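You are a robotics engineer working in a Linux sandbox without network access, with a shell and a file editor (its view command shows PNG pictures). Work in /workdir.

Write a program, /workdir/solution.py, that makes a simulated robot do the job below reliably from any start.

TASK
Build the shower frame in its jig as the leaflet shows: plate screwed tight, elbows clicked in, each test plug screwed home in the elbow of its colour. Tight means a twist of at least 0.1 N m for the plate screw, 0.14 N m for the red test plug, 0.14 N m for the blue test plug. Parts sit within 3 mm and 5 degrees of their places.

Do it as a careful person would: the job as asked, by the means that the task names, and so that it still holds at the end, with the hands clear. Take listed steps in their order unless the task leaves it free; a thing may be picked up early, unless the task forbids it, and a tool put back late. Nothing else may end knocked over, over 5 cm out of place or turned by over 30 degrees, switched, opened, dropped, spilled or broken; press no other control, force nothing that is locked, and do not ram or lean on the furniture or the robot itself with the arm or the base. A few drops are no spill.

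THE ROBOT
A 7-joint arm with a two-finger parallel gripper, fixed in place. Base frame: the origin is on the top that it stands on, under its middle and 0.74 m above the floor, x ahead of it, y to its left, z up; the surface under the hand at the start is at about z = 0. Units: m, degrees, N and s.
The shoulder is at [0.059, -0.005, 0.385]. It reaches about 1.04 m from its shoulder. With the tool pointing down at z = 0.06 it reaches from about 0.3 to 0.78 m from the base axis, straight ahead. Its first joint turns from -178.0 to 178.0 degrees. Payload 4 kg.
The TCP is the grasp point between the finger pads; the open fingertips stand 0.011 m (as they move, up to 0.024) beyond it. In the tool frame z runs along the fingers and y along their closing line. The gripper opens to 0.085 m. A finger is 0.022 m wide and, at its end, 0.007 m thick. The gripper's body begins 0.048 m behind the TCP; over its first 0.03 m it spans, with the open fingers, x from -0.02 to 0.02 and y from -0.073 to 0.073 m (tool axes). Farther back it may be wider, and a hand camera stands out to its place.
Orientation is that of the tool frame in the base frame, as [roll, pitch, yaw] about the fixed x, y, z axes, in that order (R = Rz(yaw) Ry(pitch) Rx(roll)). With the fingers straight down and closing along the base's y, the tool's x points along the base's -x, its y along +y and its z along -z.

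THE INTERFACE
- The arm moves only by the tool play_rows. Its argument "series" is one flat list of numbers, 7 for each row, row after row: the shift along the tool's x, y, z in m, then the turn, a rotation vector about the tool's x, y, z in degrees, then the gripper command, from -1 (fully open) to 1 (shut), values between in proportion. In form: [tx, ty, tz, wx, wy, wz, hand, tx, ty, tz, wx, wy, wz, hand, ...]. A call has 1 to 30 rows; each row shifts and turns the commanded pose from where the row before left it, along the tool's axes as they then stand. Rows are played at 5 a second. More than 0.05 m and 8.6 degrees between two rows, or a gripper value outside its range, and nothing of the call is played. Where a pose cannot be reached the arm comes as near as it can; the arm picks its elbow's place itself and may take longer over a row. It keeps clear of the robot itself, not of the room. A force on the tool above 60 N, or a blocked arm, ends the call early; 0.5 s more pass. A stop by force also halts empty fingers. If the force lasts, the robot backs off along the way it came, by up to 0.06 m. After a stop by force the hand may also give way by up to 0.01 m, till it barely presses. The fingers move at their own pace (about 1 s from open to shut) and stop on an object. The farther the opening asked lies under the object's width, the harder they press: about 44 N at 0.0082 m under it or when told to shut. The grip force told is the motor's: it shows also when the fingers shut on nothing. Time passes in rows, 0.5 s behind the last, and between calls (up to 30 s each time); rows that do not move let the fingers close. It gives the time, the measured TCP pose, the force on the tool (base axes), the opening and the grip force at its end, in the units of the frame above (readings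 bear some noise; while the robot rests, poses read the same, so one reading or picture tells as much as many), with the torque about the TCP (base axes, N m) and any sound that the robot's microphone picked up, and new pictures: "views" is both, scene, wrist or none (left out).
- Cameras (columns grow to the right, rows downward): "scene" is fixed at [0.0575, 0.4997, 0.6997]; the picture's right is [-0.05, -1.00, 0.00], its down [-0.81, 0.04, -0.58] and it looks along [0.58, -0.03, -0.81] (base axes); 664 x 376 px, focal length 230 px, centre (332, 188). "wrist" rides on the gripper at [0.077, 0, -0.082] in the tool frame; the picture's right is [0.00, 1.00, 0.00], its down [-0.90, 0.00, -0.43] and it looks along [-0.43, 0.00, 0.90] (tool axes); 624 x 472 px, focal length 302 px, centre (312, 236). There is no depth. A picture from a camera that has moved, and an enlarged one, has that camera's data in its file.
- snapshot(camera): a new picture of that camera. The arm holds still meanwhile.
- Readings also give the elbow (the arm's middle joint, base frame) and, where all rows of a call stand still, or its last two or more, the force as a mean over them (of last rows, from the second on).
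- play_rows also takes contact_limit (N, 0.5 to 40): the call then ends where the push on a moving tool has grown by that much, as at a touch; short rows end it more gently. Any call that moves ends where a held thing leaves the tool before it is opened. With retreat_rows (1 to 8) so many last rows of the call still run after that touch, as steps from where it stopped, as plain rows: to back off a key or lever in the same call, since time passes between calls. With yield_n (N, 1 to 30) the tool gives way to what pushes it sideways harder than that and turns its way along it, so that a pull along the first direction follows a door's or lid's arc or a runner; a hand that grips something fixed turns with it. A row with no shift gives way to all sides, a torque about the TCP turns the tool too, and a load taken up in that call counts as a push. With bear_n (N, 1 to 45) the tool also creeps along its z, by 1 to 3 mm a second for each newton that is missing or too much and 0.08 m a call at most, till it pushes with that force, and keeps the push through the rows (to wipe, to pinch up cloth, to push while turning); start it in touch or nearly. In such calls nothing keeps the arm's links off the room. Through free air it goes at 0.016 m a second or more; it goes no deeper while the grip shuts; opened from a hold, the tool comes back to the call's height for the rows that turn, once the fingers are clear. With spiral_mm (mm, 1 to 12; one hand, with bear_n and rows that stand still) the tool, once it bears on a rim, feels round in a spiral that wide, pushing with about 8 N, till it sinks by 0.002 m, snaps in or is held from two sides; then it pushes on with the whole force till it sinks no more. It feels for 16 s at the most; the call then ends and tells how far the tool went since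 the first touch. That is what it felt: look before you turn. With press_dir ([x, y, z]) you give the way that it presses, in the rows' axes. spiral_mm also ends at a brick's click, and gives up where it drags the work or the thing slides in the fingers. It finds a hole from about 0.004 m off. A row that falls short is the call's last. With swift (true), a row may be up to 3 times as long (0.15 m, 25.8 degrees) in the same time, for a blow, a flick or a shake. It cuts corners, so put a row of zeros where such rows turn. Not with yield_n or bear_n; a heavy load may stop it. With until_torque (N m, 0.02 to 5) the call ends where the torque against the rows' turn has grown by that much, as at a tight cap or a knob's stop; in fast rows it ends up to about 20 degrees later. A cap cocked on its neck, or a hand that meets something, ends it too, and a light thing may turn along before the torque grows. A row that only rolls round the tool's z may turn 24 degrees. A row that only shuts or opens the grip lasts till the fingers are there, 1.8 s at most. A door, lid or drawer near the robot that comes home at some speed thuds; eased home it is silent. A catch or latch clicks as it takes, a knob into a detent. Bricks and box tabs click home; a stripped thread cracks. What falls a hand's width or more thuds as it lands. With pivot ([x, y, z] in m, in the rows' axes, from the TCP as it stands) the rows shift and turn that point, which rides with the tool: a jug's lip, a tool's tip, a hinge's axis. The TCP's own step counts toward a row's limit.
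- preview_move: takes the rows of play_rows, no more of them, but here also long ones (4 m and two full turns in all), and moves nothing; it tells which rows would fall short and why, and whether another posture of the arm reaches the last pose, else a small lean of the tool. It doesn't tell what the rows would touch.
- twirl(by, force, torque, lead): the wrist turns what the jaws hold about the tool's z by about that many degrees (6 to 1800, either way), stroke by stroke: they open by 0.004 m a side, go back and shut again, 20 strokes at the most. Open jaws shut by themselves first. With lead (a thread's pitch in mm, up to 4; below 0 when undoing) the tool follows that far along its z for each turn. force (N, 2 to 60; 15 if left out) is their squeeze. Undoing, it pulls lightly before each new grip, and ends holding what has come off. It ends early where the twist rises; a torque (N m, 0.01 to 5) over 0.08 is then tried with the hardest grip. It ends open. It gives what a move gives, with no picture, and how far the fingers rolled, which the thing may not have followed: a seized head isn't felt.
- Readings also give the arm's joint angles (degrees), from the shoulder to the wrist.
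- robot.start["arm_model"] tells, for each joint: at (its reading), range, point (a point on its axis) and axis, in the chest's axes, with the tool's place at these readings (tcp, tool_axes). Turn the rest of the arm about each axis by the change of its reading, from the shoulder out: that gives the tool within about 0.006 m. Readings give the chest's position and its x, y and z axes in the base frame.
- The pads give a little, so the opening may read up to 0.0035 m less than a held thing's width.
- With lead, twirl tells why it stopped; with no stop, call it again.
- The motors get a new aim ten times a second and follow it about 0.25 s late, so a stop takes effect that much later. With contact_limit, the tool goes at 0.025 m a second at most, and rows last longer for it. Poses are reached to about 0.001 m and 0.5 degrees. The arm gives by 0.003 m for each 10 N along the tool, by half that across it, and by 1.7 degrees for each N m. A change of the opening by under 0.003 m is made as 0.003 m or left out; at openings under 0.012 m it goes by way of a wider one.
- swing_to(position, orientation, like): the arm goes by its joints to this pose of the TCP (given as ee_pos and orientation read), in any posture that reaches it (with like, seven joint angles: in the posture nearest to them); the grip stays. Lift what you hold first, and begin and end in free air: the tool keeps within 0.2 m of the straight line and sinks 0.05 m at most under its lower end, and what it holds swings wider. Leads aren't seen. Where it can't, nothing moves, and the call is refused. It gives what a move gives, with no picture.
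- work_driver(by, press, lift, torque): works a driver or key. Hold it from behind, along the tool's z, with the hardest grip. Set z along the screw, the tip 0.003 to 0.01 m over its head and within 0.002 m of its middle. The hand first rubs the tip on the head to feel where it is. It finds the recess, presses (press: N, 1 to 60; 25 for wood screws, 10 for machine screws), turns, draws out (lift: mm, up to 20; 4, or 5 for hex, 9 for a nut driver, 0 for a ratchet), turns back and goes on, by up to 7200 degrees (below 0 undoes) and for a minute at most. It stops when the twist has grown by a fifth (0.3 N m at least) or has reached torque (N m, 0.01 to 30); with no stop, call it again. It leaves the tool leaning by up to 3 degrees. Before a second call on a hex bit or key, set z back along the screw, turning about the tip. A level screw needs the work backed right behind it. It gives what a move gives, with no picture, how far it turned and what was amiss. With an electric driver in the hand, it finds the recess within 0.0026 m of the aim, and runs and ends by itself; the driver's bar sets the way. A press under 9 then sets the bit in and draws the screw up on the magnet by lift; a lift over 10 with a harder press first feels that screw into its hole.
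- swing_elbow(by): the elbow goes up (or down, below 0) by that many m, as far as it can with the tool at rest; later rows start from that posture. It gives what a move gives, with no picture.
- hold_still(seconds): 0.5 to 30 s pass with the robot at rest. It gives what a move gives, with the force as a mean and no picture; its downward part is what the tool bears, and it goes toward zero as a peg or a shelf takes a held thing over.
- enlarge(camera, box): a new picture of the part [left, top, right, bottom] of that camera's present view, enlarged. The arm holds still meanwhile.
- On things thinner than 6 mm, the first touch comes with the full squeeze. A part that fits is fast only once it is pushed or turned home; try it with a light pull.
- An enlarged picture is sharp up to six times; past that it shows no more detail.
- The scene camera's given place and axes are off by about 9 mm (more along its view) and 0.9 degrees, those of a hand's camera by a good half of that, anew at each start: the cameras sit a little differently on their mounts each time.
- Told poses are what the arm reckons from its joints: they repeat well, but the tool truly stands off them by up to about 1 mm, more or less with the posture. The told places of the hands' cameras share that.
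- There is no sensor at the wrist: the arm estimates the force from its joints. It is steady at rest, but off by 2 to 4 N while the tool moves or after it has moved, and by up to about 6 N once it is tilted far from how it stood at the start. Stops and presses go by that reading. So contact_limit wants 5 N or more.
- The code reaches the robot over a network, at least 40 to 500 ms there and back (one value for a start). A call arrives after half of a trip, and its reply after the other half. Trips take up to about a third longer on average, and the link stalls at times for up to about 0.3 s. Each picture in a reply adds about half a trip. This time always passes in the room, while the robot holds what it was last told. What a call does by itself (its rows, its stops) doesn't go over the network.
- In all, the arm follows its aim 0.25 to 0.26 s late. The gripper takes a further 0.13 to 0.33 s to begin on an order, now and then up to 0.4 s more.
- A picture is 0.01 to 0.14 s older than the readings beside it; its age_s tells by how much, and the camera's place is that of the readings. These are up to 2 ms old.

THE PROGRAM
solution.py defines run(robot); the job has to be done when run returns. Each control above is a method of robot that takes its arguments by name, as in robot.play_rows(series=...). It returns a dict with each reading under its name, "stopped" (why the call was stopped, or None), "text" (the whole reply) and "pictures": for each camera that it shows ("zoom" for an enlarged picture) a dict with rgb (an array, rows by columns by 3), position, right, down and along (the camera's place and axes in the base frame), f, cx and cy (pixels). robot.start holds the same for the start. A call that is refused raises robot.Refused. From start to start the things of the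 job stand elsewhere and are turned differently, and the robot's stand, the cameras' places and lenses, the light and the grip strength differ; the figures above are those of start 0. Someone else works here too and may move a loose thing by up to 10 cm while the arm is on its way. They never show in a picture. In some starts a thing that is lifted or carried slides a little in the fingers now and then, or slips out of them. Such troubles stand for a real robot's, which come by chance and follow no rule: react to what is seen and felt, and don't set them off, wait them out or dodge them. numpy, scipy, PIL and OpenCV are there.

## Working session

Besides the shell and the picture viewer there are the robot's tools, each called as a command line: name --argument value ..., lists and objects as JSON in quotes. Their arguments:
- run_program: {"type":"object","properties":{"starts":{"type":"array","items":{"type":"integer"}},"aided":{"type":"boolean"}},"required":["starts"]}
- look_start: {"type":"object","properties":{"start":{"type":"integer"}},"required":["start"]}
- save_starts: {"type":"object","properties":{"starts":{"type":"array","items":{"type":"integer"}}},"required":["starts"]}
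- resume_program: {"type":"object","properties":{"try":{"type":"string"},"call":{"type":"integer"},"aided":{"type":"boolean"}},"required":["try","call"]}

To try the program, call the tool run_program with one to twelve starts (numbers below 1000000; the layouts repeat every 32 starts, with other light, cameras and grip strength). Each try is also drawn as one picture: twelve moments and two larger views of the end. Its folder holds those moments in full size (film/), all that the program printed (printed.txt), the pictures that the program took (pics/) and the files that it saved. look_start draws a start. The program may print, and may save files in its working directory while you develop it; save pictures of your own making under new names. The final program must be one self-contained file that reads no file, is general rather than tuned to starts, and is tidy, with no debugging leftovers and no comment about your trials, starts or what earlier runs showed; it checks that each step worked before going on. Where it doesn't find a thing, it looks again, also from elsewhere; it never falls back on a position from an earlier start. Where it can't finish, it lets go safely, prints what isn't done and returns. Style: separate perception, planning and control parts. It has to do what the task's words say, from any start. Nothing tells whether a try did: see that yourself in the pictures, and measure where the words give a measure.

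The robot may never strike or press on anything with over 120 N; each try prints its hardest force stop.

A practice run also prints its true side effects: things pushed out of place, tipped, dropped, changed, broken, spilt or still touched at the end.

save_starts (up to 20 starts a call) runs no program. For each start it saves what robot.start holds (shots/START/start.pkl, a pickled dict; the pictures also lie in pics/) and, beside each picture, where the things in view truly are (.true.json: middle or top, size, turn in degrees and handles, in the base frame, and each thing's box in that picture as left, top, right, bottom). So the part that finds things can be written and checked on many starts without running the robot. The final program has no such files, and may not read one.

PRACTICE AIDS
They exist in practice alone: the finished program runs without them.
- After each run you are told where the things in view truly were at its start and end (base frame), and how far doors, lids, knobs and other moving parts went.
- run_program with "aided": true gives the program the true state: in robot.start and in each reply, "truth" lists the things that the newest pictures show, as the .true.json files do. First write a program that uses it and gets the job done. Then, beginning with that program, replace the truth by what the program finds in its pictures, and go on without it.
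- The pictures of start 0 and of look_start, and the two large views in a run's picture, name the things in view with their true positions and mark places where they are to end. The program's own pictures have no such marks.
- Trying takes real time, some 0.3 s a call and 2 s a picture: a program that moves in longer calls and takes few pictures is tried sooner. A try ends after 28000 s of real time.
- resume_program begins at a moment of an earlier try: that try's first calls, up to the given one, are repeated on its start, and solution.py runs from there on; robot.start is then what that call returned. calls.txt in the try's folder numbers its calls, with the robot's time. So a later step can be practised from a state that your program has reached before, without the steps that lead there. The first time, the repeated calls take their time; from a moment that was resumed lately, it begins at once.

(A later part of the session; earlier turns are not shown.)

```bash
cd /workdir && cat src/22_patterns.py src/30_perception.py src/32_finding.py
```

```text
# A pattern is a list of (colour, height, weight, points): where a colour shows from above, or must not.

def patch(colour, z, weight, x, y, count=(5, 3)):
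    """A grid of points in a rectangle, the middle one first."""
    points = np.array(list(itertools.product(np.linspace(*x, count[0]), np.linspace(*y, count[1]))))
    return colour, z * MM, weight, np.vstack([points.mean(0), points]) * MM


def halo(colour, z, weight, x, radius):
    angles = np.arange(16) * np.pi / 8
    return colour, z * MM, weight, np.c_[x + radius * np.cos(angles), radius * np.sin(angles)] * MM


def wood_pattern(x, y, z):
    pattern = [patch("wood", z, 1, (4 - x, x - 4), (4 - y, y - 4), (9, 5))]
    for s in SIDES:
        pattern += [patch("wood", z, -0.2, (-x, x), (s * (y + 5), s * (y + 9)), (7, 2)),
                    patch("wood", z, -0.2, (s * (x + 5), s * (x + 12)), (6 - y, y - 6), (2, 4))]
    return pattern


def plate_pattern():
    return [halo("blue", 6, 1, 75, 20.4), halo("red", 6, 1, -75, 20.4), halo("blue", 6, -1, 75, 10),
            halo("red", 6, -1, -75, 10), halo("blue", 6, -0.5, 75, 29), halo("red", 6, -0.5, -75, 29)]


def elbow_pattern(colour):
    return [patch(colour, 18, 0.35, (153, 177), (-9, 9)), patch(colour, 18, 0.35, (53, 82), (-4, 4)),
            patch("brass", 18, 0.4, (-11, 11), (-11, 11)), patch(colour, 18, -0.2, (185, 192), (-8, 8), (2, 3))]


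def plug_pattern(colour):
    return [patch(colour, 18, 1, (-10, 10), (-10, 10), (4, 4)), halo(colour, 18, -1.5, 0, 27)]


def leaflet_pattern():
    pattern = [patch("paper", 6, 0.5, (4, 8), (-204, 204), (2, 15)),
               patch("paper", 6, -0.5, (-12, -6), (-204, 204), (2, 15))]
    for s in SIDES:
        pattern += [patch("paper", 18, 0.25, (6, 20), (s * 200, s * 205), (3, 2)),
                    patch("paper", 18, -0.25, (6, 20), (s * 215, s * 222), (3, 2))]
    return pattern


def driver_pattern():
    return [patch("orange", 18, 0.35, (-48, -34), (-9, 9)), patch("dark", 18, 0.35, (-22, 22), (-9, 9)),
            patch("orange", 18, 0.35, (34, 48), (-9, 9)), patch("orange", 18, -0.3, (-62, -58), (-9, 9)),
            patch("orange", 18, -0.3, (58, 62), (-9, 9))]


# =============================================================================
# Perception: pictures of the hand's camera, and shapes fitted to their edges
# =============================================================================

class Camera:
    """The hand's camera and its place in the tool frame, which is told only roughly."""

    def __init__(self):
        self.mount = shift(0.077, 0, -0.082) @ turn(EZ, 90) @ turn(EX, -25.5)

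    def calibrate(self, views):
        """Corrects the mount from the finger pads and from overlapping views. Returns the bench's height."""
        middle = np.median([view.rgb for view in views], axis=0).astype(np.uint8)
        fingers = View(dict(views[0].picture, rgb=middle), np.eye(4), views[0].opening, self)
        pads = pad_edges(fingers.opening)

        def shift_to_pads(starts, slack):
            fits = [fit(pads, shift(*(start * self.mount[:3, 2])), [fingers], (*slack, 0, 0, 0),
                        frame=self.mount, free=True) for start in starts]
            best = max(fits, key=lambda found: found.support)
            if best.support < 0.5:
                raise Trouble("the finger pads don't show clearly enough to calibrate the camera")
            self.mount = inv(best.pose) @ self.mount

        def meet(rotation):
            a, b = (tools[pairs[:, i].astype(int)] @ twist([0, 0, 0, *rotation]) @ self.mount for i in (0, 1))
            ray_a = unit(np.einsum("nij,nj->ni", a[:, :3, :3], pairs[:, 2:5]))
            ray_b = unit(np.einsum("nij,nj->ni", b[:, :3, :3], pairs[:, 5:8]))
            across, base = np.cross(ray_a, ray_b), b[:, :3, 3] - a[:, :3, 3]
            sine = np.linalg.norm(across, axis=1).clip(1e-6)
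            reach = np.sum(np.cross(base, ray_b) * across, axis=1) / sine ** 2
            return np.sum(base * across, axis=1) / sine, a[:, 2, 3] + reach * ray_a[:, 2], sine

        shift_to_pads(np.arange(-30, 31, 6) * MM, (0.018, 0.018, 0.005))
        tools, pairs = np.array([view.tool for view in views]), match_features(views)
        miss, height, sine = meet(np.zeros(3))
        pairs = pairs[(np.abs(miss) < 0.03) & (sine > 0.2) & (np.abs(height - 0.1) < 0.2)]
        if len(pairs) < 30:
            raise Trouble("too few features to calibrate the camera")
        for _ in range(2):
            found = least_squares(lambda x: meet(x)[0], np.zeros(3), loss="cauchy", f_scale=0.7 * MM, x_scale=0.01)
            self.mount = twist([0, 0, 0, *found.x]) @ self.mount
            shift_to_pads([0], (MM, MM, MM))
        miss, height, _ = meet(np.zeros(3))
        return float(np.median(np.r_[0, height[(np.abs(miss) < 1.5 * MM) & (np.abs(height) < 4 * MM)]]))


class View:
    """A picture with the state of the hand when it was taken."""

    def __init__(self, picture, tool, opening, camera, load=None):
        self.picture, self.tool, self.opening, self.camera = picture, tool, opening, camera
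        self.load = load
        self.rgb = np.asarray(picture["rgb"], np.uint8)
        self.focal, self.centre = picture["f"], np.array([picture["cx"], picture["cy"]]) - 0.5
        self.size = np.array(self.rgb.shape[1::-1])
        self.tone = cv2.GaussianBlur(np.sqrt(self.rgb.astype(np.float32) + 10), (0, 0), 0.7)
        self.hand = hand_shape(round(opening, 4))

    @property
    def pose(self):
        return self.tool @ self.camera.mount

    def project(self, points):
        """Pixels and depths of points in the base frame."""
        local = apply(inv(self.pose), points)
        depth = local[:, 2].clip(min=1e-3)
        return local[:, :2] / depth[:, None] * self.focal + self.centre, depth

    def rays(self, pixels):
        """Directions through pixels, in the camera's axes."""
        return np.c_[(np.asarray(pixels) - self.centre) / self.focal, np.ones(len(pixels))]

    def carried(self, apart_from):
        """The thing in the fingers as a (shape, pose) pair in a list, unless it has the given shape."""
        if self.load is None or self.load.thing.shape is apart_from:
            return []
        return [(self.load.thing.shape, self.tool @ self.load.hold)]

    def shows(self, points, others=()):
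        """Which points lie in the picture and behind neither the hand nor one of the (shape, pose) pairs."""
        pixels, depth = self.project(points)
        seen = (depth > 0.02) & np.all((pixels > 3) & (pixels < self.size - 4), axis=1)
        eye = self.pose[:3, 3]
        for shape, pose, grow in [(self.hand, self.tool, 1 * MM)] + [(*other, -0.25 * MM) for other in others]:
            seen[seen] = ~shape.hides(apply(inv(pose), eye), apply(inv(pose), points[seen]), grow)
        return seen

    def open_pixels(self, others=()):
        """A mask of the pixels that the hand and the (shape, pose) pairs leave free."""
        mask = np.full(self.rgb.shape[:2], 255, np.uint8)
        for shape, pose, rim in [(self.hand, self.tool, 12)] + [(*other, 4) for other in others]:
            for corners in shape.corners:
                pixels, depth = self.project(apply(pose, corners))
                if shape is self.hand or depth.min() > 0.02:
                    hull = cv2.convexHull(pixels.clip(-5000, 5000).round().astype(np.int32))
                    cv2.polylines(cv2.fillConvexPoly(mask, hull, 0), [hull], True, 0, rim)
        return mask

    def box_round(self, points):
        """The part of the picture to enlarge so as to see these points in detail."""
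        pixels = self.project(points)[0]
        low, high = pixels.min(0), pixels.max(0)
        size = self.size * np.clip(((high - low + 16) / self.size).max(), 1 / 6, 1)
        corner = np.clip((low + high - size) / 2, 0, self.size - size)
        return [int(v) for v in (*corner, *(corner + size))]

    def edges_across(self, pixels, normals, reach):
        """Offsets (in pixels) and strengths (0 to 1) of the edges that cross each normal."""
        steps = np.arange(-reach - 2, reach + 3, dtype=np.float32)
        profile = 0
        for aside in (-1.5, 0, 1.5):
            at = (pixels + aside * normals[:, ::-1] * (-1, 1))[:, None] + steps[:, None] * normals[:, None]
            profile = profile + cv2.remap(self.tone, at.astype(np.float32), None, cv2.INTER_LINEAR,
                                          borderMode=cv2.BORDER_REPLICATE) / 3
        slope = np.linalg.norm(profile[:, 2:] - profile[:, :-2], axis=2)
        before, here, after = slope[:, :-2], slope[:, 1:-1], slope[:, 2:]
        peak = (here > before) & (here >= after)
        offsets = steps[2:-2] + peak * 0.5 * (before - after) / np.where(peak, before - 2 * here + after, -1)
        strengths = peak * here ** 2 / (here ** 2 + 0.6 ** 2)
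        best = np.argsort(-strengths, axis=1)[:, :12]
        pad = ((0, 0), (0, 12 - best.shape[1]))
        return np.pad(np.take_along_axis(offsets, best, 1), pad), np.pad(np.take_along_axis(strengths, best, 1), pad)


def looks_the_same(before, after, point, radius):
    """Whether the level patch round a point shows the same pattern in two views."""
    steps = np.linspace(-2.2 * radius, 2.2 * radius, 81)
    grid = point + np.stack([*np.meshgrid(steps, steps), np.zeros((81, 81))], axis=-1).reshape(-1, 3)
    patches = [cv2.remap(view.tone, view.project(grid)[0].reshape(81, 81, 2).astype(np.float32), None,
                         cv2.INTER_LINEAR).mean(2) for view in (before, after)]
    a, b = [cv2.GaussianBlur(patch, (0, 0), 0.8) - cv2.GaussianBlur(patch, (0, 0), 3) for patch in patches]
    return cv2.matchTemplate(a, b[22:59, 22:59], cv2.TM_CCOEFF_NORMED).max() > 0.55


def match_features(views):
    """Rows of two view numbers and the two rays along which they see the same spot."""
    sift, found, pairs = cv2.SIFT_create(1800, contrastThreshold=0.01, enable_precise_upscale=True), [], []
    for view in views:
        spots, codes = sift.detectAndCompute(cv2.cvtColor(view.rgb, cv2.COLOR_RGB2GRAY), view.open_pixels())
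        found.append((view.rays([spot.pt for spot in spots]), codes))
    for i, j in itertools.combinations(range(len(views)), 2):
        for best, second in cv2.BFMatcher().knnMatch(found[i][1], found[j][1], k=2):
            if best.distance < 0.72 * second.distance:
                pairs.append((i, j, *found[i][0][best.queryIdx], *found[j][0][best.trainIdx]))
    return np.array(pairs).reshape(-1, 8)


Fit = collections.namedtuple("Fit", "pose support count")


def gather_edges(shape, pose, views, frame, reach, others, free):
    """For each edge point in sight: its motion per change of the frame, nearby edges, and a pixel's size."""
    rows = []
    for view in views:
        eye = apply(inv(pose), view.pose[:3, 3])
        points, tangents = shape.outline_from(eye)
        seen = ~shape.hides(eye, points)
        points, tangents = apply(pose, points[seen]), tangents[seen] @ pose[:3, :3].T
        seen = np.ones(len(points), bool) if free else view.shows(points, [*others, *view.carried(shape)])
        sight = unit(points - view.pose[:3, 3])
        seen &= np.linalg.norm(np.cross(sight, tangents), axis=1) > 0.3
        if seen.sum() < 3:
            continue
        points, normals = points[seen], unit(np.cross(sight[seen], tangents[seen]))
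        pixels, depth = view.project(points)
        along = unit(view.project(points + 0.1 * MM * tangents[seen])[0] - pixels)
        across = along[:, ::-1] * (-1, 1)
        pixel = 0.1 * MM / np.sum((view.project(points + 0.1 * MM * normals)[0] - pixels) * across, axis=1)
        across, pixel = across * np.sign(pixel)[:, None], np.abs(pixel)
        offsets, strengths = view.edges_across(pixels, across, int(np.clip(reach / np.median(pixel), 4, 90)))
        motion = np.c_[normals @ frame[:3, :3], np.cross(points - frame[:3, 3], normals) @ frame[:3, :3]]
        rows.append((motion, offsets * pixel[:, None], strengths, pixel))
    return [np.concatenate(part) for part in zip(*rows)]


def grid_steps(spans, blur):
    return np.where(spans > blur, np.ceil(spans / blur), 0).astype(int)


def search_grid(motion, offsets, strengths, slack, levers, blur):
    """The change within the slack that lays the most edge points on edges."""
    counts = grid_steps(slack * levers, blur)
    pick = np.unique(np.linspace(0, len(motion) - 1, 500 if np.prod(2 * counts + 1) < 10000 else 250).astype(int))
    grid = np.array(list(itertools.product(*[np.linspace(-s, s, 2 * n + 1) if n else [0]
                                             for s, n in zip(slack, counts)])), np.float32)
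    moved = grid @ motion[pick].T.astype(np.float32) / (blur / 2)
    half = int(np.abs(moved).max()) + 1
    apart = (offsets[pick, None, :] - (np.arange(-half, half + 1) * blur / 2)[None, :, None]) / blur
    table = (strengths[pick, None, :] * np.exp(-0.5 * apart ** 2)).max(2).astype(np.float32)
    scores = table[np.arange(len(pick)), (moved + half + 0.5).astype(np.int32)].mean(1)
    return grid[np.argmax(scores - 0.004 * np.sum((grid / slack.clip(1e-9)) ** 2, axis=1))].astype(float)


def fit(shape, pose, views, slack, others=(), frame=None, free=False, effort=9000):
    """Moves a shape till its edges lie on those in the views.

    slack tells how far it may be off: three shifts and three turns (degrees) in the frame, which is the
    shape's own unless given. The support is the share of the edge points in sight that found an edge.
    """
    frame = pose if frame is None else frame
    slack = np.r_[slack[:3], np.radians(slack[3:])]
    arms = apply(inv(frame) @ pose, np.vstack([shape.points, *[rod[0] for rod in shape.rods]]))
    levers = np.r_[1, 1, 1, [np.delete(np.abs(arms), i, 1).max() for i in range(3)]]
    loose, total, window = slack > 0, np.zeros(6), slack.copy()
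    for _ in range(6):
        place = frame @ twist(total)
        span = np.linalg.norm(window * levers)
        edges = gather_edges(shape, place @ inv(frame) @ pose, views, place, span + 1 * MM, others, free)
        if not edges:
            return Fit(pose, 0.0, 0)
        motion, offsets, strengths, pixel = edges
        fine = np.hypot(0.7 * pixel, 0.15 * MM)
        blur = max(np.median(fine), (window * levers).max() / 12)
        while np.prod(2 * grid_steps(window * levers, blur) + 1) > effort:
            blur *= 1.1
        change = search_grid(motion, offsets, strengths, window, levers, blur)
        for width in np.geomspace(blur, blur / 3, 6):
            width = np.maximum(fine, width)
            pull = strengths * np.exp(-0.5 * ((offsets - (motion @ change)[:, None]) / width[:, None]) ** 2)
            nearest = np.take_along_axis(offsets, pull.argmax(1)[:, None], 1)[:, 0]
            weights, prior = pull.max(1) / width ** 2 / 4, 1 / slack[loose] ** 2
            normal = motion[:, loose].T @ (motion[:, loose] * weights[:, None]) + np.diag(prior)
            change[loose] = np.linalg.solve(normal, motion[:, loose].T @ (weights * nearest) - prior * total[loose])
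        total += change
        if blur <= np.median(fine) and np.abs(change * levers).max() < np.median(fine):
            break
        window = np.minimum(window, (2.5 * blur if blur > np.median(fine) else 0) / levers)
    return Fit(frame @ twist(total) @ inv(frame) @ pose, float(pull.max(1).mean()), len(pixel))


# -----------------------------------------------------------------------------
# Finding things: colour patterns on charts of the bench, confirmed by their edges
# -----------------------------------------------------------------------------

def ramp(values, zero, one):
    return np.clip((values - zero) / (one - zero), 0, 1)


def colour_classes(rgb, bench):
    """How much each pixel belongs to each colour of the kit, judged against the bench's own colour."""
    logs = np.log(rgb.astype(np.float32) + 8) - np.log(bench.astype(np.float32) + 8)
    light, red, blue = logs[..., 1], logs[..., 0] - logs[..., 1], logs[..., 2] - logs[..., 1]
    glare = 0.5 * ramp(rgb[..., 0].astype(np.float32), 200, 245)
    return {
        "wood": ramp(red - blue + glare, 0.22, 0.45) * ramp(red, 0.7, 0.5) * ramp(blue, -1.1, -0.85)
        * ramp(light, -1.2, -0.8),
        "brass": ramp(blue, -0.6, -0.95) * ramp(red, 0.8, 0.55),
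        "red": ramp(red + 0.5 * blue.clip(max=0), 0.1, 0.7),
        "blue": ramp(blue - red, 0.1, 0.7),
        "orange": ramp(red, 0.3, 0.5) * ramp(red, 1.0, 0.8) * ramp(blue, -0.2, -0.4),
        "dark": ramp(light, -0.25, -0.55) * ramp(np.abs(red - blue), 0.6, 0.4),
        "paper": ramp(light, 0.1, 0.35) * ramp(red - blue, 0.5, 0.35),
    }


class Chart:
    """What a set of views shows, seen from straight above at any height over the bench."""

    CELL = 3 * MM

    def __init__(self, views, level, low, high):
        self.views, self.level, self.low = views, level, np.array(low)
        axes = [np.arange(a, b, self.CELL) for a, b in zip(low, high)]
        self.cells = np.stack(np.meshgrid(*axes, indexing="ij"), axis=-1)
        self.masks = [view.open_pixels() for view in views]
        self.maps, self.layers = {}, {}
        self.classes = []

    def balance(self, bench=None):
        """Sorts the pixels by colour. Returns the bench's colour: the commonest, unless it is given."""
        if bench is None:
            rgb = np.vstack([cv2.remap(view.rgb, pixels, None, cv2.INTER_NEAREST)[seen][::7]
                             for view, (pixels, seen) in zip(self.views, self.projections(0))]).astype(float)
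            warmth = np.log((rgb[:, 0] + 8) / (rgb[:, 2] + 8))
            bench = np.median(rgb[warmth < np.percentile(warmth, 45)], axis=0)
        self.classes = [colour_classes(view.rgb, bench) for view in self.views]
        return bench

    def projections(self, height):
        if height not in self.maps:
            points = np.insert(self.cells.reshape(-1, 2), 2, self.level + height, axis=1)
            pixels = [view.project(points)[0].reshape(self.cells.shape).astype(np.float32) for view in self.views]
            self.maps[height] = [(at, cv2.remap(mask, at, None, cv2.INTER_NEAREST) > 0)
                                 for at, mask in zip(pixels, self.masks)]
        return self.maps[height]

    def layer(self, colour, height):
        """How much each cell shows a colour at a height. Wood has to show from the bench up to there."""
        if (colour, height) not in self.layers:
            self.layers[colour, height] = 1
            for z in (0, height, height) if colour == "wood" else (height,):
                total = sum(cv2.remap(classes[colour], pixels, None, cv2.INTER_LINEAR) * seen
                            for classes, (pixels, seen) in zip(self.classes, self.projections(z)))
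                count = sum(seen.astype(np.float32) for _, seen in self.projections(z))
                self.layers[colour, height] *= total / np.maximum(count, 1)
        return self.layers[colour, height]

    def match(self, pattern, yaws, allowed, count):
        """The best (score, pose) pairs of a pattern, among the places that allowed(points) lets through."""
        mask = allowed(self.cells.reshape(-1, 2)).reshape(self.cells.shape[:2])
        layers = [self.layer(colour, height) * mask for colour, height, _, _ in pattern]
        spots = np.argwhere(layers[0] > 0.25)
        spots = spots[::len(spots) // 9000 + 1]
        anchor, found = pattern[0][3][0], []
        for yaw in yaws if len(spots) else ():
            rotation, scores = turn(EZ, yaw)[:2, :2], 0
            for layer, (_, _, weight, points) in zip(layers, pattern):
                index = spots[:, None] + ((points - anchor) @ rotation.T / self.CELL).round().astype(int)
                scores += weight * layer.take(index[..., 0] * layer.shape[1] + index[..., 1], mode="clip").mean(1)
            origins = self.low + spots * self.CELL - rotation @ anchor
            for _ in range(count):
                best = scores.argmax()
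                found.append((scores[best], *origins[best], yaw))
                scores[np.linalg.norm(origins - origins[best], axis=1) < 0.03] = -9
        chosen = []
        for score, x, y, yaw in sorted(found, reverse=True):
            if score > 0 and all(np.hypot(x - pose[0, 3], y - pose[1, 3]) > 0.03 for _, pose in chosen):
                chosen.append((float(score), flat(x, y, self.level, yaw)))
        return chosen[:count]

    def specks(self, others, allowed, count):
        """Places where something small stands out from the bench in all views that see them."""
        total, weight = 0, 0
        for view, (pixels, _) in zip(self.views, self.projections(4 * MM)):
            free = view.open_pixels(others) > 0
            light = np.log(view.rgb.astype(np.float32).mean(2) + 8)
            smooth = cv2.GaussianBlur(light * free, (0, 0), 7) / cv2.GaussianBlur(free + 1e-6, (0, 0), 7)
            filled = np.where(free, light, smooth)
            ground = cv2.medianBlur((filled * 45).clip(0, 255).astype(np.uint8), 19) / 45
            detail = cv2.GaussianBlur(filled, (0, 0), 0.7) - cv2.GaussianBlur(filled, (0, 0), 2)
            contrast = np.abs(detail).clip(max=0.12) + 0.5 * (ground - cv2.GaussianBlur(filled, (0, 0), 1)).clip(0, 0.3)
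            seen = cv2.remap(free.astype(np.float32), pixels, None, cv2.INTER_LINEAR)
            total = total + cv2.remap(contrast.astype(np.float32), pixels, None, cv2.INTER_LINEAR) * seen
            weight = weight + seen
        mean = total / (weight + 0.5)
        energy = ndimage.gaussian_filter(mean, 1.3)
        strokes = [cv2.line(np.zeros((15, 15), np.uint8), (7 - x, 7 - y), (7 + x, 7 + y), 1)
                   for x, y in [(7, k) for k in range(-7, 7, 2)] + [(k, 7) for k in range(-5, 9, 2)]]
        energy -= np.max([cv2.morphologyEx(energy, cv2.MORPH_OPEN, stroke) for stroke in strokes], axis=0)
        peaks = energy == ndimage.maximum_filter(energy, 7)
        peaks[peaks] = allowed(self.cells[peaks])
        return [np.r_[spot, self.level] for spot in self.cells[peaks][np.argsort(-energy[peaks])[:count]]]
```

```bash
cd /workdir && cat src/33_tumbled.py src/34_scene.py
```

```text
# -----------------------------------------------------------------------------
# Finding a thing that has tumbled: the room that its colours fill in all views
# -----------------------------------------------------------------------------

COLOUR_TABLE = (18, 56, 48)


def colour_cells(rgb):
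    """The cell of a coarse table of colours that each pixel falls in."""
    red, green, blue = np.moveaxis(np.log(rgb.astype(np.float32) + 8), -1, 0)
    parts = (green - 2) * 5, (red - green) * 16 + 20, (blue - green) * 16 + 24
    return np.ravel_multi_index([part.astype(int) for part in parts], COLOUR_TABLE, mode="clip")


def palette(cells):
    """How common each cell of the table of colours is among some pixels."""
    counts = np.bincount(cells, minlength=np.prod(COLOUR_TABLE)).reshape(COLOUR_TABLE)
    return ndimage.gaussian_filter(counts / max(len(cells), 1), (1.5, 1, 1)).ravel() + 1e-6


def palette_of(shape, pose, views, others):
    points, cells = apply(pose, shape.filling), []
    for view in views:
        columns, rows = view.project(points[view.shows(points, others)])[0].round().astype(int).T
        cells.append(colour_cells(view.rgb[rows, columns]))
    return palette(np.concatenate(cells))


def backdrop(view, bodies, level, step):
    """For every step-th pixel, which body it should show (-1: the bench) and how deep that lies."""
    rows, columns = np.mgrid[:view.size[1]:step, :view.size[0]:step]
    rays, eye = view.rays(np.c_[columns.ravel(), rows.ravel()]) @ view.pose[:3, :3].T, view.pose[:3, 3]
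    label, depth = np.full(len(rays), -1), (level - eye[2]) / rays[:, 2].clip(max=-1e-3)
    for number, (shape, pose) in enumerate(bodies):
        entry = shape.entry(apply(inv(pose), eye), rays @ pose[:3, :3])
        label[entry < depth] = number
        depth = np.minimum(depth, entry)
    return label.reshape(rows.shape), depth.reshape(rows.shape) * (view.open_pixels()[::step, ::step] > 0)


class Hull:
    """For each cell of the room round a point, how well the views agree that a thing's colours fill it."""

    STEP = 3

    def __init__(self, views, colours, bodies, level, centre, span, cell=4 * MM):
        self.cell = cell
        self.low = np.r_[np.subtract(centre, span), level - 2 * self.cell]
        counts = np.r_[[round(2 * span / self.cell)] * 2, round(0.176 / self.cell)]
        self.cells = self.low + (np.indices(counts).reshape(3, -1).T + 0.5) * self.cell
        backdrops = [backdrop(view, bodies, level, self.STEP) for view in views]
        seen = np.array([colour_cells(view.rgb[::self.STEP, ::self.STEP]) for view in views])
        labels, depths = (np.array(part) for part in zip(*backdrops))
        votes = np.zeros(seen.shape, np.float32)
        for label in np.unique(labels):
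            here = (labels == label) & (depths > 0)
            votes[here] = np.log(colours / palette(seen[here]))[seen[here]].clip(-4, 1.5) / 1.5
        total, count = 0, 0
        for view, vote, depth in zip(views, votes, depths):
            pixels, distance = view.project(self.cells)
            at = pixels[:, ::-1].T / self.STEP
            free = distance < ndimage.map_coordinates(depth, at, order=0) + self.cell
            total, count = total + ndimage.map_coordinates(vote, at, order=1) * free, count + free
        self.fill = total / np.maximum(count, 2) - 0.3 * (count < 2)
        self.fill[self.cells[:, 2] < level] = -3
        for shape, pose in bodies:
            local = apply(inv(pose), self.cells)
            inside = np.all((local > shape.bounds[0]) & (local < shape.bounds[1]), axis=1)
            inside[inside] = shape.distance(local[inside]) < -MM
            self.fill[inside] = -3
        self.counts = counts

    def likeliest(self, shape):
        """The cells that a shape most likely fills, the best first."""
        volume = np.prod(np.ptp(shape.bounds, axis=0))
        smooth = ndimage.gaussian_filter(self.fill.reshape(self.counts).clip(-1), np.clip(volume ** (1 / 3) / 8 / self.cell, 1, 2))
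        return self.cells[np.argsort(-smooth.ravel())[:int(volume / self.cell ** 3) + 20]]

    def score(self, points, rotations, middles):
        """How well a cloud of points fits at many poses; what lies lower counts a little more."""
        placed = points @ rotations.transpose(0, 2, 1) + middles[:, None]
        index = np.moveaxis(((placed - self.low) / self.cell).astype(np.int32), -1, 0)
        return self.fill[np.ravel_multi_index(index, self.counts, mode="clip")].mean(1) - 4 * middles[:, 2]

    def poses(self, shape):
        """A likely pose for each side that the shape may lie on, and for each of these the other way round."""
        random, middle = np.random.default_rng(0), shape.filling.mean(0)
        points = shape.filling - middle
        sizes = np.array([np.delete(points, axis, 1).std(0).max() for axis in range(3)])
        likely = self.likeliest(shape)
        for up in (EZ, EY, -EY, -EZ) + (EX, -EX) * bool(sizes.max() < 2 * sizes.min()):
            headings = random.uniform(-180, 180, 12000)
            rotations = Rotation.from_euler("z", headings[:, None], degrees=True).as_matrix() @ stood_on(up)[:3, :3]
            middles = random.choice(likely, len(headings)) + random.normal(0, 6 * MM, (len(headings), 3))
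            scores = self.score(points[:80], rotations, middles)
            for side in SIDES:
                best = np.argmax(scores - 9 * (side * wrap(headings - headings[scores.argmax()] + 90) < 0))
                rotation, place = rotations[best], middles[best]
                for spread in np.geomspace(8 * MM, 1.5 * MM, 16):
                    steps = random.normal(0, spread, (200, 6)) * (random.random((200, 6)) < 0.5)
                    steps[0] = 0
                    turned = rotation @ Rotation.from_rotvec(0.4 * steps[:, 3:] / sizes).as_matrix()
                    best = self.score(points, turned, place + steps[:, :3]).argmax()
                    rotation, place = turned[best], place + steps[best, :3]
                pose = shift(*(place - rotation @ middle))
                pose[:3, :3] = rotation
                yield pose


class Thing:
    """Something on the bench, with its pose as last seen."""

    def __init__(self, name, shape, pattern=None, yaws=(0,), slack=(8, 6, 3), spins=(0,), sure=0.38):
        self.name, self.shape, self.pattern, self.yaws, self.spins = name, shape, pattern, yaws, spins
        self.sure = sure
        self.slack = (slack[0] * MM, slack[1] * MM, 0, 0, 0, slack[2])
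        self.pose = self.marks = self.colours = None
        self.size = float(np.ptp(shape.bounds, axis=0).max())
        self.lost = self.riding = False

    @property
    def middle(self):
        return apply(self.pose, np.mean(self.shape.bounds, axis=0))


class Scene:
    """Where the jig, the kit and the things round them are."""

    def __init__(self):
        def board(name, shape, x, y, z, step):
            return Thing(name, shape, wood_pattern(x, y, z), range(-90, 90, step), (12, 7, step + 1))

        self.level, self.bench_colour = 0.0, None
        self.room, self.pedestal = room_shape(), pedestal_shape()
        self.jig = board("jig", jig_shape(), 128, 182, 15, 3)
        self.stand = board("screw stand", stand_shape(), 40, 18, 15, 8)
        self.leaflet = Thing("leaflet", leaflet_shape(), leaflet_pattern(), range(-90, 90, 2), (8, 20, 2))
        self.driver = Thing("screwdriver", driver_shape(), driver_pattern(), range(0, 360, 4), (3, 5, 6), (0, 180), 0.25)
        self.clip_noggin = board("clip noggin", with_clips(noggin_shape()), 170, 22.5, 32, 2)
        self.drilled_noggin = board("drilled noggin", with_inserts(noggin_shape()), 170, 22.5, 32, 2)
        self.clip_noggin.marks, self.drilled_noggin.marks = with_clips(Shape()), with_inserts(Shape())
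        self.studs = [board(f"{which} stud", stud_shape(), 110, 19, 55, 3) for which in ("first", "second")]
        self.plate = Thing("mixer plate", plate_shape(), plate_pattern(), range(0, 360, 2), (5, 5, 3))
        self.elbows = {colour: Thing(f"{colour} elbow", elbow_shape(), elbow_pattern(colour), range(0, 360, 3))
                       for colour in COLOURS}
        self.plugs = {colour: Thing(f"{colour} test plug", plug_shape(), plug_pattern(colour), slack=(6, 6, 14),
                                    spins=range(0, 180, 20)) for colour in COLOURS}
        self.screws = [Thing(f"{which} plate screw", screw_shape()) for which in ("first", "second")]
        self.things = [self.jig, self.leaflet, self.drilled_noggin, self.clip_noggin, *self.studs, self.stand,
                       self.plate, *self.elbows.values(), *self.plugs.values(), self.driver, *self.screws]

    def bodies(self, *without):
        """The (shape, pose) pairs of what stands on the bench."""
        return [(self.pedestal, np.eye(4))] + [(thing.shape, thing.pose) for thing in self.things
                                               if thing.pose is not None and not thing.riding and thing not in without]

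    def chart(self, views, centre=(0.3, 0.05), span=(0.65, 0.9)):
        chart = Chart(views, self.level, np.subtract(centre, span), np.add(centre, span))
        self.bench_colour = chart.balance(self.bench_colour)
        return chart

    def vacant(self, spots, *without, margin=0.0):
        """Which spots lie on the bench and under none of the known things."""
        points = np.insert(spots, 2, 0, axis=1)
        if self.jig.pose is None:
            return np.linalg.norm(spots, axis=1) < 0.6
        x, y, _ = apply(inv(self.jig.pose), points).T
        vacant = (x > margin - 0.4) & (x < 0.41 - margin) & (np.abs(y) < 0.66 - margin)
        for shape, pose in self.bodies(*without)[1:]:
            local = apply(inv(pose), points)[:, :2]
            vacant &= np.any((local < shape.bounds[0][:2]) | (local > shape.bounds[1][:2]), axis=1)
        return vacant

    def search(self, chart, thing, sure=0.0):
        """Looks for a thing on a chart and keeps the pose at which its edges show best."""
        matches = chart.match(thing.pattern, thing.yaws, lambda spots: self.vacant(spots, thing), 4)
        others = self.bodies(thing)
        fits = [fit(thing.shape, pose @ turn(EZ, spin), chart.views, thing.slack, others)
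                for score, pose in matches if score > 0.6 * matches[0][0] for spin in thing.spins]
        fits = [found for found in fits if found.support * min(1, found.count / 200) > max(sure, thing.sure)]
        if thing.marks:
            fits = [fit(thing.marks, found.pose, chart.views, np.zeros(6), others) for found in fits]
            fits = [found for found in fits if found.support > 0.3]
        thing.pose = max(fits, key=lambda found: found.support).pose if fits else None
        if thing.pose is not None and thing.colours is None:
            thing.colours = palette_of(thing.shape, thing.pose, chart.views, others)
        return thing.pose is not None

    def guess(self, views, thing, centre, span):
        """About where round a point the views show a thing's colours."""
        hull = Hull(views, thing.colours, self.bodies(thing), self.level, centre, span, span / 50)
        cells = hull.likeliest(thing.shape)
        return cells[np.linalg.norm(cells - cells[0], axis=1) < thing.size].mean(0)

    def search_anyhow(self, views, thing, centre, span):
        """Looks round a point for a thing that may lie on any side, and on top of other things."""
        others, middle = self.bodies(thing), thing.shape.filling.mean(0)
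        levers = np.linalg.norm(np.cross(np.eye(3)[:, None], thing.shape.probes - middle), axis=2).max(1)
        turns = np.minimum(20, np.degrees(8 * MM / levers))

        def settled(pose, scale, effort=9000):
            slack = scale * np.r_[8 * MM, 8 * MM, 8 * MM, turns]
            return fit(thing.shape, pose, views, slack, others, pose @ shift(*middle), effort=effort)

        def merit(found):
            return found.support * min(1, found.count / 200)

        fits = []
        if self.search(self.chart(views, centre, (span + 0.1, span + 0.1)), thing):
            fits.append(settled(thing.pose, 0.1))
        if not (fits and merit(fits[0]) > 0.7):
            hull = Hull(views, thing.colours, others, self.level, centre, span)
            rough = sorted((settled(pose, 1, 120000) for pose in hull.poses(thing.shape)), key=merit)[-3:]
            fits += [settled(settled(found.pose, 0.6, 120000).pose, 0.2) for found in rough]
        best = max(fits, key=merit, default=None)
        thing.pose = best.pose if best and merit(best) > thing.sure + 0.1 else None
        return thing.pose is not None

    def specks(self, chart):
        """Spots on a chart at which a screw may lie, the likeliest first."""
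        def allowed(spots):
            return self.vacant(spots, *self.screws) & (self.pedestal.distance(np.insert(spots, 2, 0.07, axis=1)) > 0.02)

        return chart.specks(self.bodies(*self.screws), allowed, 8)

    def search_screw(self, screw, point, views):
        """Looks for a screw that lies near a point."""
        others, slack = self.bodies(screw), (9 * MM, 9 * MM, 0, 0, 0, 11)
        starts = [lying_screw(*point, yaw) @ shift(z=5 * MM) for yaw in range(0, 360, 20)]
        found = max((fit(screw.shape, pose, views, slack, others, shift(*point)) for pose in starts),
                    key=lambda found: found.support * min(1, found.count / 150))
        screw.pose = found.pose if found.support * min(1, found.count / 150) > screw.sure else None
        return screw.pose is not None
```

```bash
cd /workdir && cat src/40_planning.py src/42_grasps.py
```

```text
# =============================================================================
# Planning: what the arm can reach, what the hand would hit, and ways between poses
# =============================================================================

FULL_OPENING = 0.085


def paced(poses, step):
    """Rows along a chain of poses that start and end gently, at most step metres each."""
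    costs = [1e-9]
    for a, b in zip(poses, poses[1:]):
        distance, angle = gap(a, b)
        rolled = angle_between(a[:3, 2], b[:3, 2]) < 0.05 and distance < 0.01 * MM
        costs.append(max(distance / step, angle / (16 if rolled else min(8, 300 * step)), 1e-9))
    marks = np.cumsum(costs)
    count = int(np.ceil(marks[-1] + 2))
    speed = np.minimum(1, np.minimum(np.arange(count) + 1, count - np.arange(count)) / 3)
    rows = []
    for mark in np.cumsum(speed) / speed.sum() * marks[-1]:
        i = int(np.clip(np.searchsorted(marks, mark), 1, len(poses) - 1))
        rows.append(blend(poses[i - 1], poses[i], np.clip(1 - (marks[i] - mark) / costs[i], 0, 1)))
    return rows


class Reach:
    """The arm with its elbow up, as two links between the shoulder and the wrist."""

    def __init__(self, start):
        model = start["arm_model"]
        points = np.array(model["point"]) + start["chest position"]
        self.shoulder = np.r_[points[0, :2], points[1, 2]]
        self.upper = np.linalg.norm(points[3] - points[1])
        self.fore = np.linalg.norm(points[5] - points[3])
        self.hand = np.linalg.norm(np.array(model["tcp"]) - model["point"][5])

    def to_polar(self, pose):
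        """Radius, azimuth, height, roll and the two parts of the lean, as the first joint sees them."""
        offset = pose[:3, 3] - self.shoulder
        azimuth = heading(offset)
        local = turn(EZ, -azimuth) @ pose
        lean = unit(np.cross(-EZ, local[:3, 2])) * np.radians(angle_between(-EZ, local[:3, 2]))
        roll = heading((twist([0, 0, 0, *-lean]) @ local)[:3, 0])
        return np.array([np.hypot(*offset[:2]), azimuth, pose[2, 3], roll, *np.degrees(lean[:2])])

    def from_polar(self, polar):
        radius, azimuth, height, roll, *lean = polar
        return (flat(*self.shoulder[:2], height, azimuth) @ twist([radius, 0, 0, *np.radians(lean), 0])
                @ tool_down((0, 0, 0), roll))

    def arc(self, a, b, wound=0.0):
        """Poses from a to b round the first joint, so that the wrist never winds past its end."""
        ends = self.to_polar(a), self.to_polar(b)
        if abs(wound) > 90:
            ends[0][3] = wound + wrap(ends[0][3] - wound)
        change = np.abs(ends[1] - ends[0])
        count = int(max(gap(a, b)[0] / 0.02, change[[1, 4, 5]].max() / 3, change[3] / 8)) + 2
        return [self.from_polar(polar) for polar in np.linspace(*ends, count)]

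    def posture(self, pose):
        """About the joint angles for a pose, with the places of the elbow and the wrist; None out of reach."""
        wrist = pose[:3, 3] - self.hand * pose[:3, 2]
        offset = wrist - self.shoulder
        span = np.linalg.norm(offset)
        cosine = (span ** 2 - self.upper ** 2 - self.fore ** 2) / (2 * self.upper * self.fore)
        if not np.cos(np.radians(142)) < cosine < np.cos(np.radians(16)):
            return None
        fold = np.arccos(cosine)
        lean = np.arccos(offset[2] / span) - np.arctan2(self.fore * np.sin(fold), self.upper + self.fore * cosine)
        upper = turn(EZ, heading(offset)) @ turn(EY, np.degrees(lean))
        hand = inv(upper @ turn(EY, np.degrees(fold))) @ pose @ turn(EZ, 180)
        side = wrap(heading(hand[:3, 2]), 180)
        bend = np.degrees(np.arctan2((turn(EZ, -side) @ hand)[0, 2], hand[2, 2]))
        roll = heading((turn(EY, -bend) @ turn(EZ, -side) @ hand)[:3, 0])
        joints = np.array([heading(offset), np.degrees(lean), 0, np.degrees(fold), -side, bend, -roll])
        return joints, self.shoulder + self.upper * upper[:3, 2], wrist

    def strain(self, pose):
        """How awkward a pose is: about 0 if easy, 1 if near a limit, infinite if out of reach."""
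        posture = self.posture(pose)
        if posture is None:
            return np.inf
        azimuth, _, _, fold, side, bend, roll = posture[0]
        winding = max(abs(wrap(side + roll)), abs(self.to_polar(pose)[3]))
        if winding > 160 or abs(bend) > 108 or abs(azimuth) > 125:
            return np.inf
        return float(ramp(winding, 90, 160) ** 2 * 3 + ramp(fold, 135, 142) + ramp(fold, 40, 16)
                     + ramp(abs(bend), 85, 108) + ramp(abs(side) * abs(np.sin(np.radians(bend))), 20, 70))


def distance_between(shape, pose, other, other_pose, horizon):
    """About the gap between two shapes, or the horizon if it is wider than that."""
    nearest = horizon
    for a, b, relative in ((shape, other, inv(other_pose) @ pose), (other, shape, inv(pose) @ other_pose)):
        points = apply(relative, a.probes)
        low, high = b.bounds
        if np.any(points.min(0) > high + horizon) or np.any(points.max(0) < low - horizon):
            return horizon
        points = points[np.all((points > low - horizon) & (points < high + horizon), axis=1)]
        if len(points):
            nearest = min(nearest, b.distance(points).min())
    return nearest


class Planner:
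    """Chooses grasps, places to look from and ways, among the things of the scene."""

    HORIZON = 0.02

    def __init__(self, reach, scene):
        self.reach, self.scene = reach, scene
        self.failed = []

    def clearance(self, tool, opening, load=None, ignore=(), bench=True):
        """The least gap from the hand, its load and the forearm to all that isn't ignored."""
        scene, posture = self.scene, self.reach.posture(tool)
        if posture is None:
            return -np.inf
        moving = [(hand_shape(round(opening, 3), True), tool)]
        if load:
            moving.append((load.thing.shape, tool @ load.hold))
        standing = scene.bodies(*ignore, load and load.thing)
        if scene.jig.pose is not None:
            standing.append((scene.room, scene.jig.pose))
        gaps = [distance_between(*a, *b, self.HORIZON) for a in moving for b in standing]
        forearm = np.linspace(posture[1], posture[2], 6)
        gaps += [(shape.distance(apply(inv(pose), forearm)) - np.linspace(swing, 0.06, 6)).min() for shape, pose in standing
                 for other, swing in ((scene.room, 0.12), (scene.leaflet.shape, 0.06)) if shape is other]
        if bench:
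            gaps += [apply(pose, shape.probes)[:, 2].min() - scene.level for shape, pose in moving]
        return min(gaps)

    def is_free(self, poses, margin, *state, **options):
        return (all(np.isfinite(self.reach.strain(pose)) for pose in poses[1:])
                and all(self.clearance(pose, *state, **options) >= margin for pose in poses))

    def cruising_height(self, tool, opening, load):
        """The height of the TCP at which the hand and its load pass over anything loose on the bench."""
        lowest = apply(tool, hand_shape(round(opening, 3), True).probes)[:, 2].min()
        if load:
            lowest = min(lowest, apply(tool @ load.hold, load.thing.shape.probes)[:, 2].min())
        return self.scene.level + 0.085 + tool[2, 3] - lowest

    def climb(self, pose, height, *state):
        """A chain of poses from a pose up to a height, if need be out from under something."""
        top = shift(z=max(0, height - pose[2, 3])) @ pose
        margin = min(self.clearance(pose, *state) - 1 * MM, 3 * MM)
        outward = unit(pose[:3, 3] * (1, 1, 0))
        for aside in (0, 0.02, 0.04, 0.07, -0.03, -0.06):
            for first in ((0.005, 0.025) if aside else (0,)):
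                low = shift(z=min(first, top[2, 3] - pose[2, 3])) @ pose
                chain = [pose, low, shift(*(aside * outward)) @ low, shift(*(aside * outward)) @ top]
                if self.is_free(sampled(chain), margin, *state):
                    return chain
        return None

    def route(self, start, goal, opening, load=None, wound=0.0):
        """Legs, each a chain of poses, that lead from start to goal without touching anything."""
        state = opening, load
        floor = max(self.cruising_height(pose, *state) for pose in (start, goal))
        margin = min(0.015, *(self.clearance(pose, *state) - 1 * MM for pose in (start, goal)))
        near = gap(start, goal)[0] < 0.06 and gap(start, goal)[1] < 20
        if near and self.is_free(sampled([start, goal]), margin, *state):
            return [[start, goal]]
        for height in floor + np.array([0, 0.03, 0.06, 0.1, 0.15, 0.22]):
            up, down = self.climb(start, height, *state), self.climb(goal, height, *state)
            if up is None or down is None:
                continue
            ends = [self.reach.to_polar(pose) for pose in (up[-1], down[-1])]
            room = np.clip(min(self.clearance(leg[-1], *state) for leg in (up, down)) - 2 * MM, 4 * MM, 0.012)
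            for radius in (None, 0.42, 0.34, 0.5):
                stops = [] if radius is None else [self.reach.from_polar([radius, *end[1:]]) for end in ends]
                stops = [up[-1], *stops, down[-1]]
                arc = [pose for a, b in zip(stops, stops[1:]) for pose in self.reach.arc(a, b, wound * (a is up[-1]))]
                if all(self.reach.posture(pose) for pose in arc) and all(self.clearance(pose, *state) > room for pose in arc):
                    return [leg for leg in (up, arc, down[::-1]) if gap(leg[0], leg[-1]) > (0.1 * MM, 0) or leg is arc]
        raise NoWay("found no free way for the hand")

    def viewpoints(self, point, distance, near, mount):
        """Poses from which the camera sees a point from above, those nearest to a given pose first."""
        options = []
        azimuth = heading(point - self.reach.shoulder)
        leans = ((0, 0), (0, -20), (0, 20), (0, -40), (24, 0), (-24, 0))
        for roll, lean in itertools.product(range(-120, 121, 30), leans):
            tool = self.reach.from_polar([0.4, azimuth, 0, roll, *lean])
            tool[:3, 3] = point - tool[:3, :3] @ (mount[:3, 3] + distance * turn(EY, -17)[:3, 2])
            cost = self.effort(tool) + np.hypot(*lean) / 25 + gap(near, tool)[1] / 120
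            options.append((cost, len(options), tool))
        return (tool for cost, _, tool in sorted(options)
                if np.isfinite(cost) and self.clearance(tool, FULL_OPENING) > 0.015)

    def effort(self, tool):
        """How awkward it is to work at a pose and to rise from it; more so where the like has failed before."""
        if tool[2, 2] > -0.5:
            return np.inf
        failures = sum(gap(tool, other)[0] < 8 * MM and np.abs(np.diag(inv(other) @ tool)[:3]).min() > 0.985
                       for other in self.failed)
        return max(self.reach.strain(tool), min(3, 0.5 * self.reach.strain(shift(z=0.08) @ tool))) + 2 * failures

    def choose(self, thing, grasps, seats, limit=np.inf):
        """The easiest grasp with which a thing can be taken and put on one of its seats: (grasp, seat, opening)."""
        options = []
        for grasp in grasps:
            cost = grasp.cost + self.effort(thing.pose @ grasp.tool)
            if cost < limit:
                options += [(cost + self.effort(seat @ grasp.tool), len(options) + i, grasp, seat)
                            for i, seat in enumerate(seats)]
        best, rooms = None, {}
        for cost, _, grasp, seat in sorted(options):
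            if cost >= limit:
                break
            for spare in grasp.spares:
                opening = min(grasp.width + 2 * spare, FULL_OPENING)
                if (id(grasp), spare) not in rooms:
                    rooms[id(grasp), spare] = self.room_for(thing, thing.pose @ grasp.tool, grasp.width, opening)
                room = rooms[id(grasp), spare]
                if room > 0.7 * MM:
                    room = min(room, self.room_for(thing, seat @ grasp.tool, grasp.width, min(opening, grasp.width + 8 * MM)))
                total = cost + 3 * ramp(min(room, spare), 5 * MM, 0) ** 2
                if room > 0.7 * MM and total < limit:
                    best, limit = (grasp, seat, opening), total
        return best

    def righting(self, thing, tool, width):
        """How to let a thing go so that it ends on its foot, if the hand allows: a cost and its pose over z = 0."""
        hand = apply(tool, hand_shape(round(min(width + 10 * MM, FULL_OPENING), 3), True).probes)
        ups, back = [thing.pose[2, :3]], -tool[:3, 2]
        if thing not in self.scene.screws:
            across = unit(EZ - back * back[2]) if abs(back[2]) < 0.98 else tool[:3, 1]
            ups = [np.cos(angle) * back + np.sin(angle) * across
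                   for angle in np.linspace(0, np.radians(angle_between(back, EZ)), 19) if angle < np.radians(80)]
        options = []
        for up in ups:
            foot = (thing.shape.probes @ up).min()
            fall = max(0, foot - (hand @ up).min())
            cost = angle_between(up, EZ) / 25 * (len(ups) > 1) + fall / 0.015 + (angle_between(up, back) / 70) ** 2
            options.append((cost, len(options), shift(z=fall - foot) @ stood_on(up)))
        return min(options)[::2]

    def way_to_clear(self, thing, grasps):
        """A grasp with which a badly lying thing can be taken to free bench, and the places for it there."""
        options = []
        for grasp in grasps:
            tool = thing.pose @ grasp.tool
            if np.isfinite(self.effort(tool)):
                cost, resting = self.righting(thing, grasp.tool, grasp.width)
                options.append((cost + grasp.cost + self.effort(tool) + 2 * (1 + tool[2, 2]), len(options), grasp, resting))
        for _, _, grasp, resting in sorted(options):
            tool = thing.pose @ grasp.tool
            for spare in grasp.spares:
                opening = min(grasp.width + 2 * spare, FULL_OPENING)
                if self.straddles(thing, tool, grasp.width, opening) and self.room_for(thing, tool, grasp.width, opening) > 2 * MM:
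                    grasp = grasp._replace(spares=[spare])
                    spots = self.clear_spots(thing, resting, [grasp], thing.middle)
                    if spots:
                        return grasp, spots
                    break
        raise Trouble(f"found no way to take the {thing.name}")

    def straddles(self, thing, tool, width, opening):
        """Whether the hand gets round a thing and closes on it with nothing but the pads."""
        return all(distance_between(hand_shape(round(wide, 3), True), shift(*rise * way_out(tool)) @ tool,
                                    thing.shape, thing.pose, 5 * MM) > MM
                   for rise, wide in ((0, width + 4 * MM), (0, opening), (0.012, opening), (0.03, opening)))

    def clear_spots(self, thing, resting, grasps, near):
        """Places on free bench for a thing in its resting pose, with room for the grasps, close to it and a point."""
        options, resting = [], shift(*-apply(resting, thing.shape.filling.mean(0))[:2]) @ resting
        for radius, azimuth, yaw in itertools.product((0.33, 0.4, 0.47, 0.54), range(-70, 91, 8), range(0, 360, 30)):
            x, y, _ = apply(turn(EZ, azimuth), (radius, 0, 0)) + self.reach.shoulder
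            pose = flat(x, y, self.scene.level, azimuth + yaw) @ resting
            way = np.linalg.norm(pose[:3, 3] - thing.middle) + np.linalg.norm(pose[:3, 3] - near)
            options.append((2 * way + min(self.effort(pose @ grasp.tool) for grasp in grasps), len(options), pose))
        free = (pose for cost, _, pose in sorted(options) if np.isfinite(cost)
                and self.scene.vacant(apply(pose, thing.shape.probes)[:, :2], thing, margin=0.08).all()
                and all(distance_between(thing.shape, pose, *body, 0.035) >= 0.035 for body in self.scene.bodies(thing))
                and any(self.room_for(thing, pose @ grasp.tool, grasp.width, min(grasp.width + 0.02, FULL_OPENING)) > 0.015
                        for grasp in grasps))
        return list(itertools.islice(free, 12))

    def room_for(self, thing, tool, width, opening):
        """The least gap round the fingers as they come down to a pose and close."""
        if apply(tool, hand_shape(round(width, 3), True).probes)[:, 2].min() < self.scene.level - 2.5 * MM:
            return -np.inf
        return min(self.clearance(shift(*rise * way_out(tool)) @ tool, wide, ignore=[thing], bench=False)
                   for rise, wide in ((0, opening), (0, width), (0.015, opening), (0.04, opening), (0.08, opening)))


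def sampled(chain):
    """Poses close enough together along a chain to check it for collisions."""
    poses = chain[:1]
    for a, b in zip(chain, chain[1:]):
        count = int(np.ceil(max(gap(a, b)[0] / 0.015, gap(a, b)[1] / 5) - 1e-6))
        poses += [blend(a, b, (i + 1) / count) for i in range(count)]
    return poses


Grasp = collections.namedtuple("Grasp", "tool width spares cost rough", defaults=[False])
Load = collections.namedtuple("Load", "thing hold width")


def pinches(spots, width, leans=(0,), spares=(10, 6, 3.5)):
    """Grasps in a thing's axes that close across it. A spot is (x, y, z of the fingertips, yaw, cost)."""
    grasps = []
    for (x, y, z, yaw, cost), flip, lean in itertools.product(spots, (0, 180), leans):
        sine = np.sin(np.radians(lean))
        tips = flat(x * MM, y * MM, z * MM, yaw + flip) @ shift(-9 * MM * sine, 0, 8 * MM * abs(sine))
        tool = tips @ turn(EY, lean) @ tool_down((0, 0, fingertip(width * MM)), 0)
        grasps.append(Grasp(tool, width * MM, [spare * MM for spare in spares], cost + abs(lean) / 25))
    return grasps


LEANS = (0, 12, -12, 24, -24, 36, -36)


def stud_grasps():
    return pinches([(0, 0, 38, 0, 0), (0, 0, 46, 0, 0.7)], 38, LEANS)


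def noggin_grasps():
    return pinches([(0, 0, 7, 0, 0), (0, 0, 17, 0, 0.7), (20, 0, 7, 0, 1), (-20, 0, 7, 0, 1)], 45, LEANS)


def plate_grasps():
    across = pinches([(0, 0, 4, 0, 0), (15, 0, 4, 0, 0.5), (-15, 0, 4, 0, 0.5)], 52, LEANS, (8, 4, 2.5))
    flanges = pinches([(0, 24.9, 5, 0, 1), (0, -24.9, 5, 0, 1.3)], 2.2, LEANS, (8, 6))
    return across + flanges


def slanted_screw_grasps():
    """The pads' lower corners take a lying screw's head, so that the shank stands out well before the tips."""
    grasps, depth = [], 3 * MM
    for slant, cost in ((50, 0), (46, 0.4), (42, 1)):
        sine, cosine = np.sin(np.radians(slant)), np.cos(np.radians(slant))
        aside = 11 * MM + (depth * cosine - 5.6 * MM) / sine
        tool = (shift(z=1.7 * MM) @ turn(EY, slant - 79) @ tool_down((0, 0, 0), 180)
                @ shift(aside, 0, depth - fingertip(11 * MM)))
        grasps.append(Grasp(tool, 11 * MM, (5 * MM, 3 * MM), cost))
    return grasps


def upright_screw_grasps(yaws):
    return pinches([(0, 0, -2.7, yaw, 0) for yaw in yaws], 11, spares=(4, 3))


def lying_screw_grasps():
    """From above: across the head, or else roughly, closing in any direction on whatever comes between the pads."""
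    grasps = pinches([(x, 0, -5.4, 0, abs(x - 1.5) / 10) for x in (1.5, -5, 8)], 11, (0, 15, -15, 30, -30), (5, 3, 2))
    for yaw, aside in itertools.product(range(15, 180, 15), (0, -3, 3, -6, 6, -9, 9)):
        sine, cosine = np.sin(np.radians(yaw)), np.cos(np.radians(yaw))
        outline = np.array([(4, 4), (4, -4), (0, 5.4), (0, -5.4), (-16, 2.5), (-16, -2.5)]) @ (-sine, cosine)
        along, across = np.mean([outline.min(), outline.max()]), aside - 4 * cosine
        spot = across * cosine - along * sine, across * sine + along * cosine, -5.4, yaw, 1.5 + (aside / 8) ** 2
        grasps += [grasp._replace(rough=True) for grasp in pinches([spot], np.ptp(outline), (0, 20, -20), (4, 2))]
    return [grasp._replace(tool=turn(EY, -79) @ grasp.tool) for grasp in grasps]


def elbow_grasps():
    return pinches([(90, 0, 4, 0, 0), (72, 0, 4, 0, 0.5), (50, 0, 4, 0, 1)], 15, LEANS)


def plug_grasps():
    return pinches([(0, 0, 18, 0, 0)], 9.6, LEANS) + pinches([(0, 0, 13, 90, 0.3)], 33.4, LEANS, (7, 4))


def all_round(centre, axis, width, depths, cost=0.0):
    """Grasps that close along an axis through a centre, from all sides, the fingertips at depths beyond it."""
    frame = shift(*np.multiply(centre, MM)) @ inv(stood_on(np.array(axis, float))) @ turn(EX, 90)
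    return [Grasp(frame @ turn(EY, side) @ shift(z=depth * MM - fingertip(width * MM)), width * MM,
                  (8 * MM, 4 * MM), cost + (depths[0] - depth) / 12) for side in range(0, 360, 15) for depth in depths
            for frame in (frame, frame @ turn(EX, 180))]


def tumbled_grasps(name):
    """Grasps for a part that may lie on any side."""
    def round_part(centre, axis, width, depths, cost=0.0):
        return [grasp for angle in range(0, 180, 20)
                for grasp in all_round(centre, turn(axis, angle)[:3, :3] @ EY, width, depths, cost)]

    if "stud" in name:
        return (all_round((0, 0, 31), EY, 38, (4, -6, -16)) + all_round((0, 0, 31.5), EZ, 63, (8, 0, -7))
                + [grasp for y in (0, -8, 8) for grasp in all_round((0, y, 55), EX, 72, (-2, -5), 0.5)])
    if "noggin" in name:
        return [grasp for x in (0, -25, 25) for axis, width in ((EY, 45), (EZ, 32))
                for grasp in all_round((x, 0, 16), axis, width, (6, -1, -7), abs(x) / 25)]
    if "plate" in name:
        return (all_round((0, 0, 10), EY, 52, (6, 0))
                + [grasp for y in (-24.9, 24.9) for grasp in all_round((0, y, 11), EY, 2.2, (6, 2), 0.5)])
    if "elbow" in name:
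        return ([grasp for x in (90, 60, 120) for grasp in round_part((x, 0, 14), EX, 15, (8, 4), abs(x - 90) / 40)]
                + round_part((0, 0, 30), EZ, 27.6, (6, 0), 1.5))
    return (all_round((0, 0, 28), EY, 9.6, (8, 2)) + all_round((0, 0, 27), EX, 33.4, (8, 2))
            + round_part((0, 0, 14.4), EZ, 32, (8, 3), 0.5))
```

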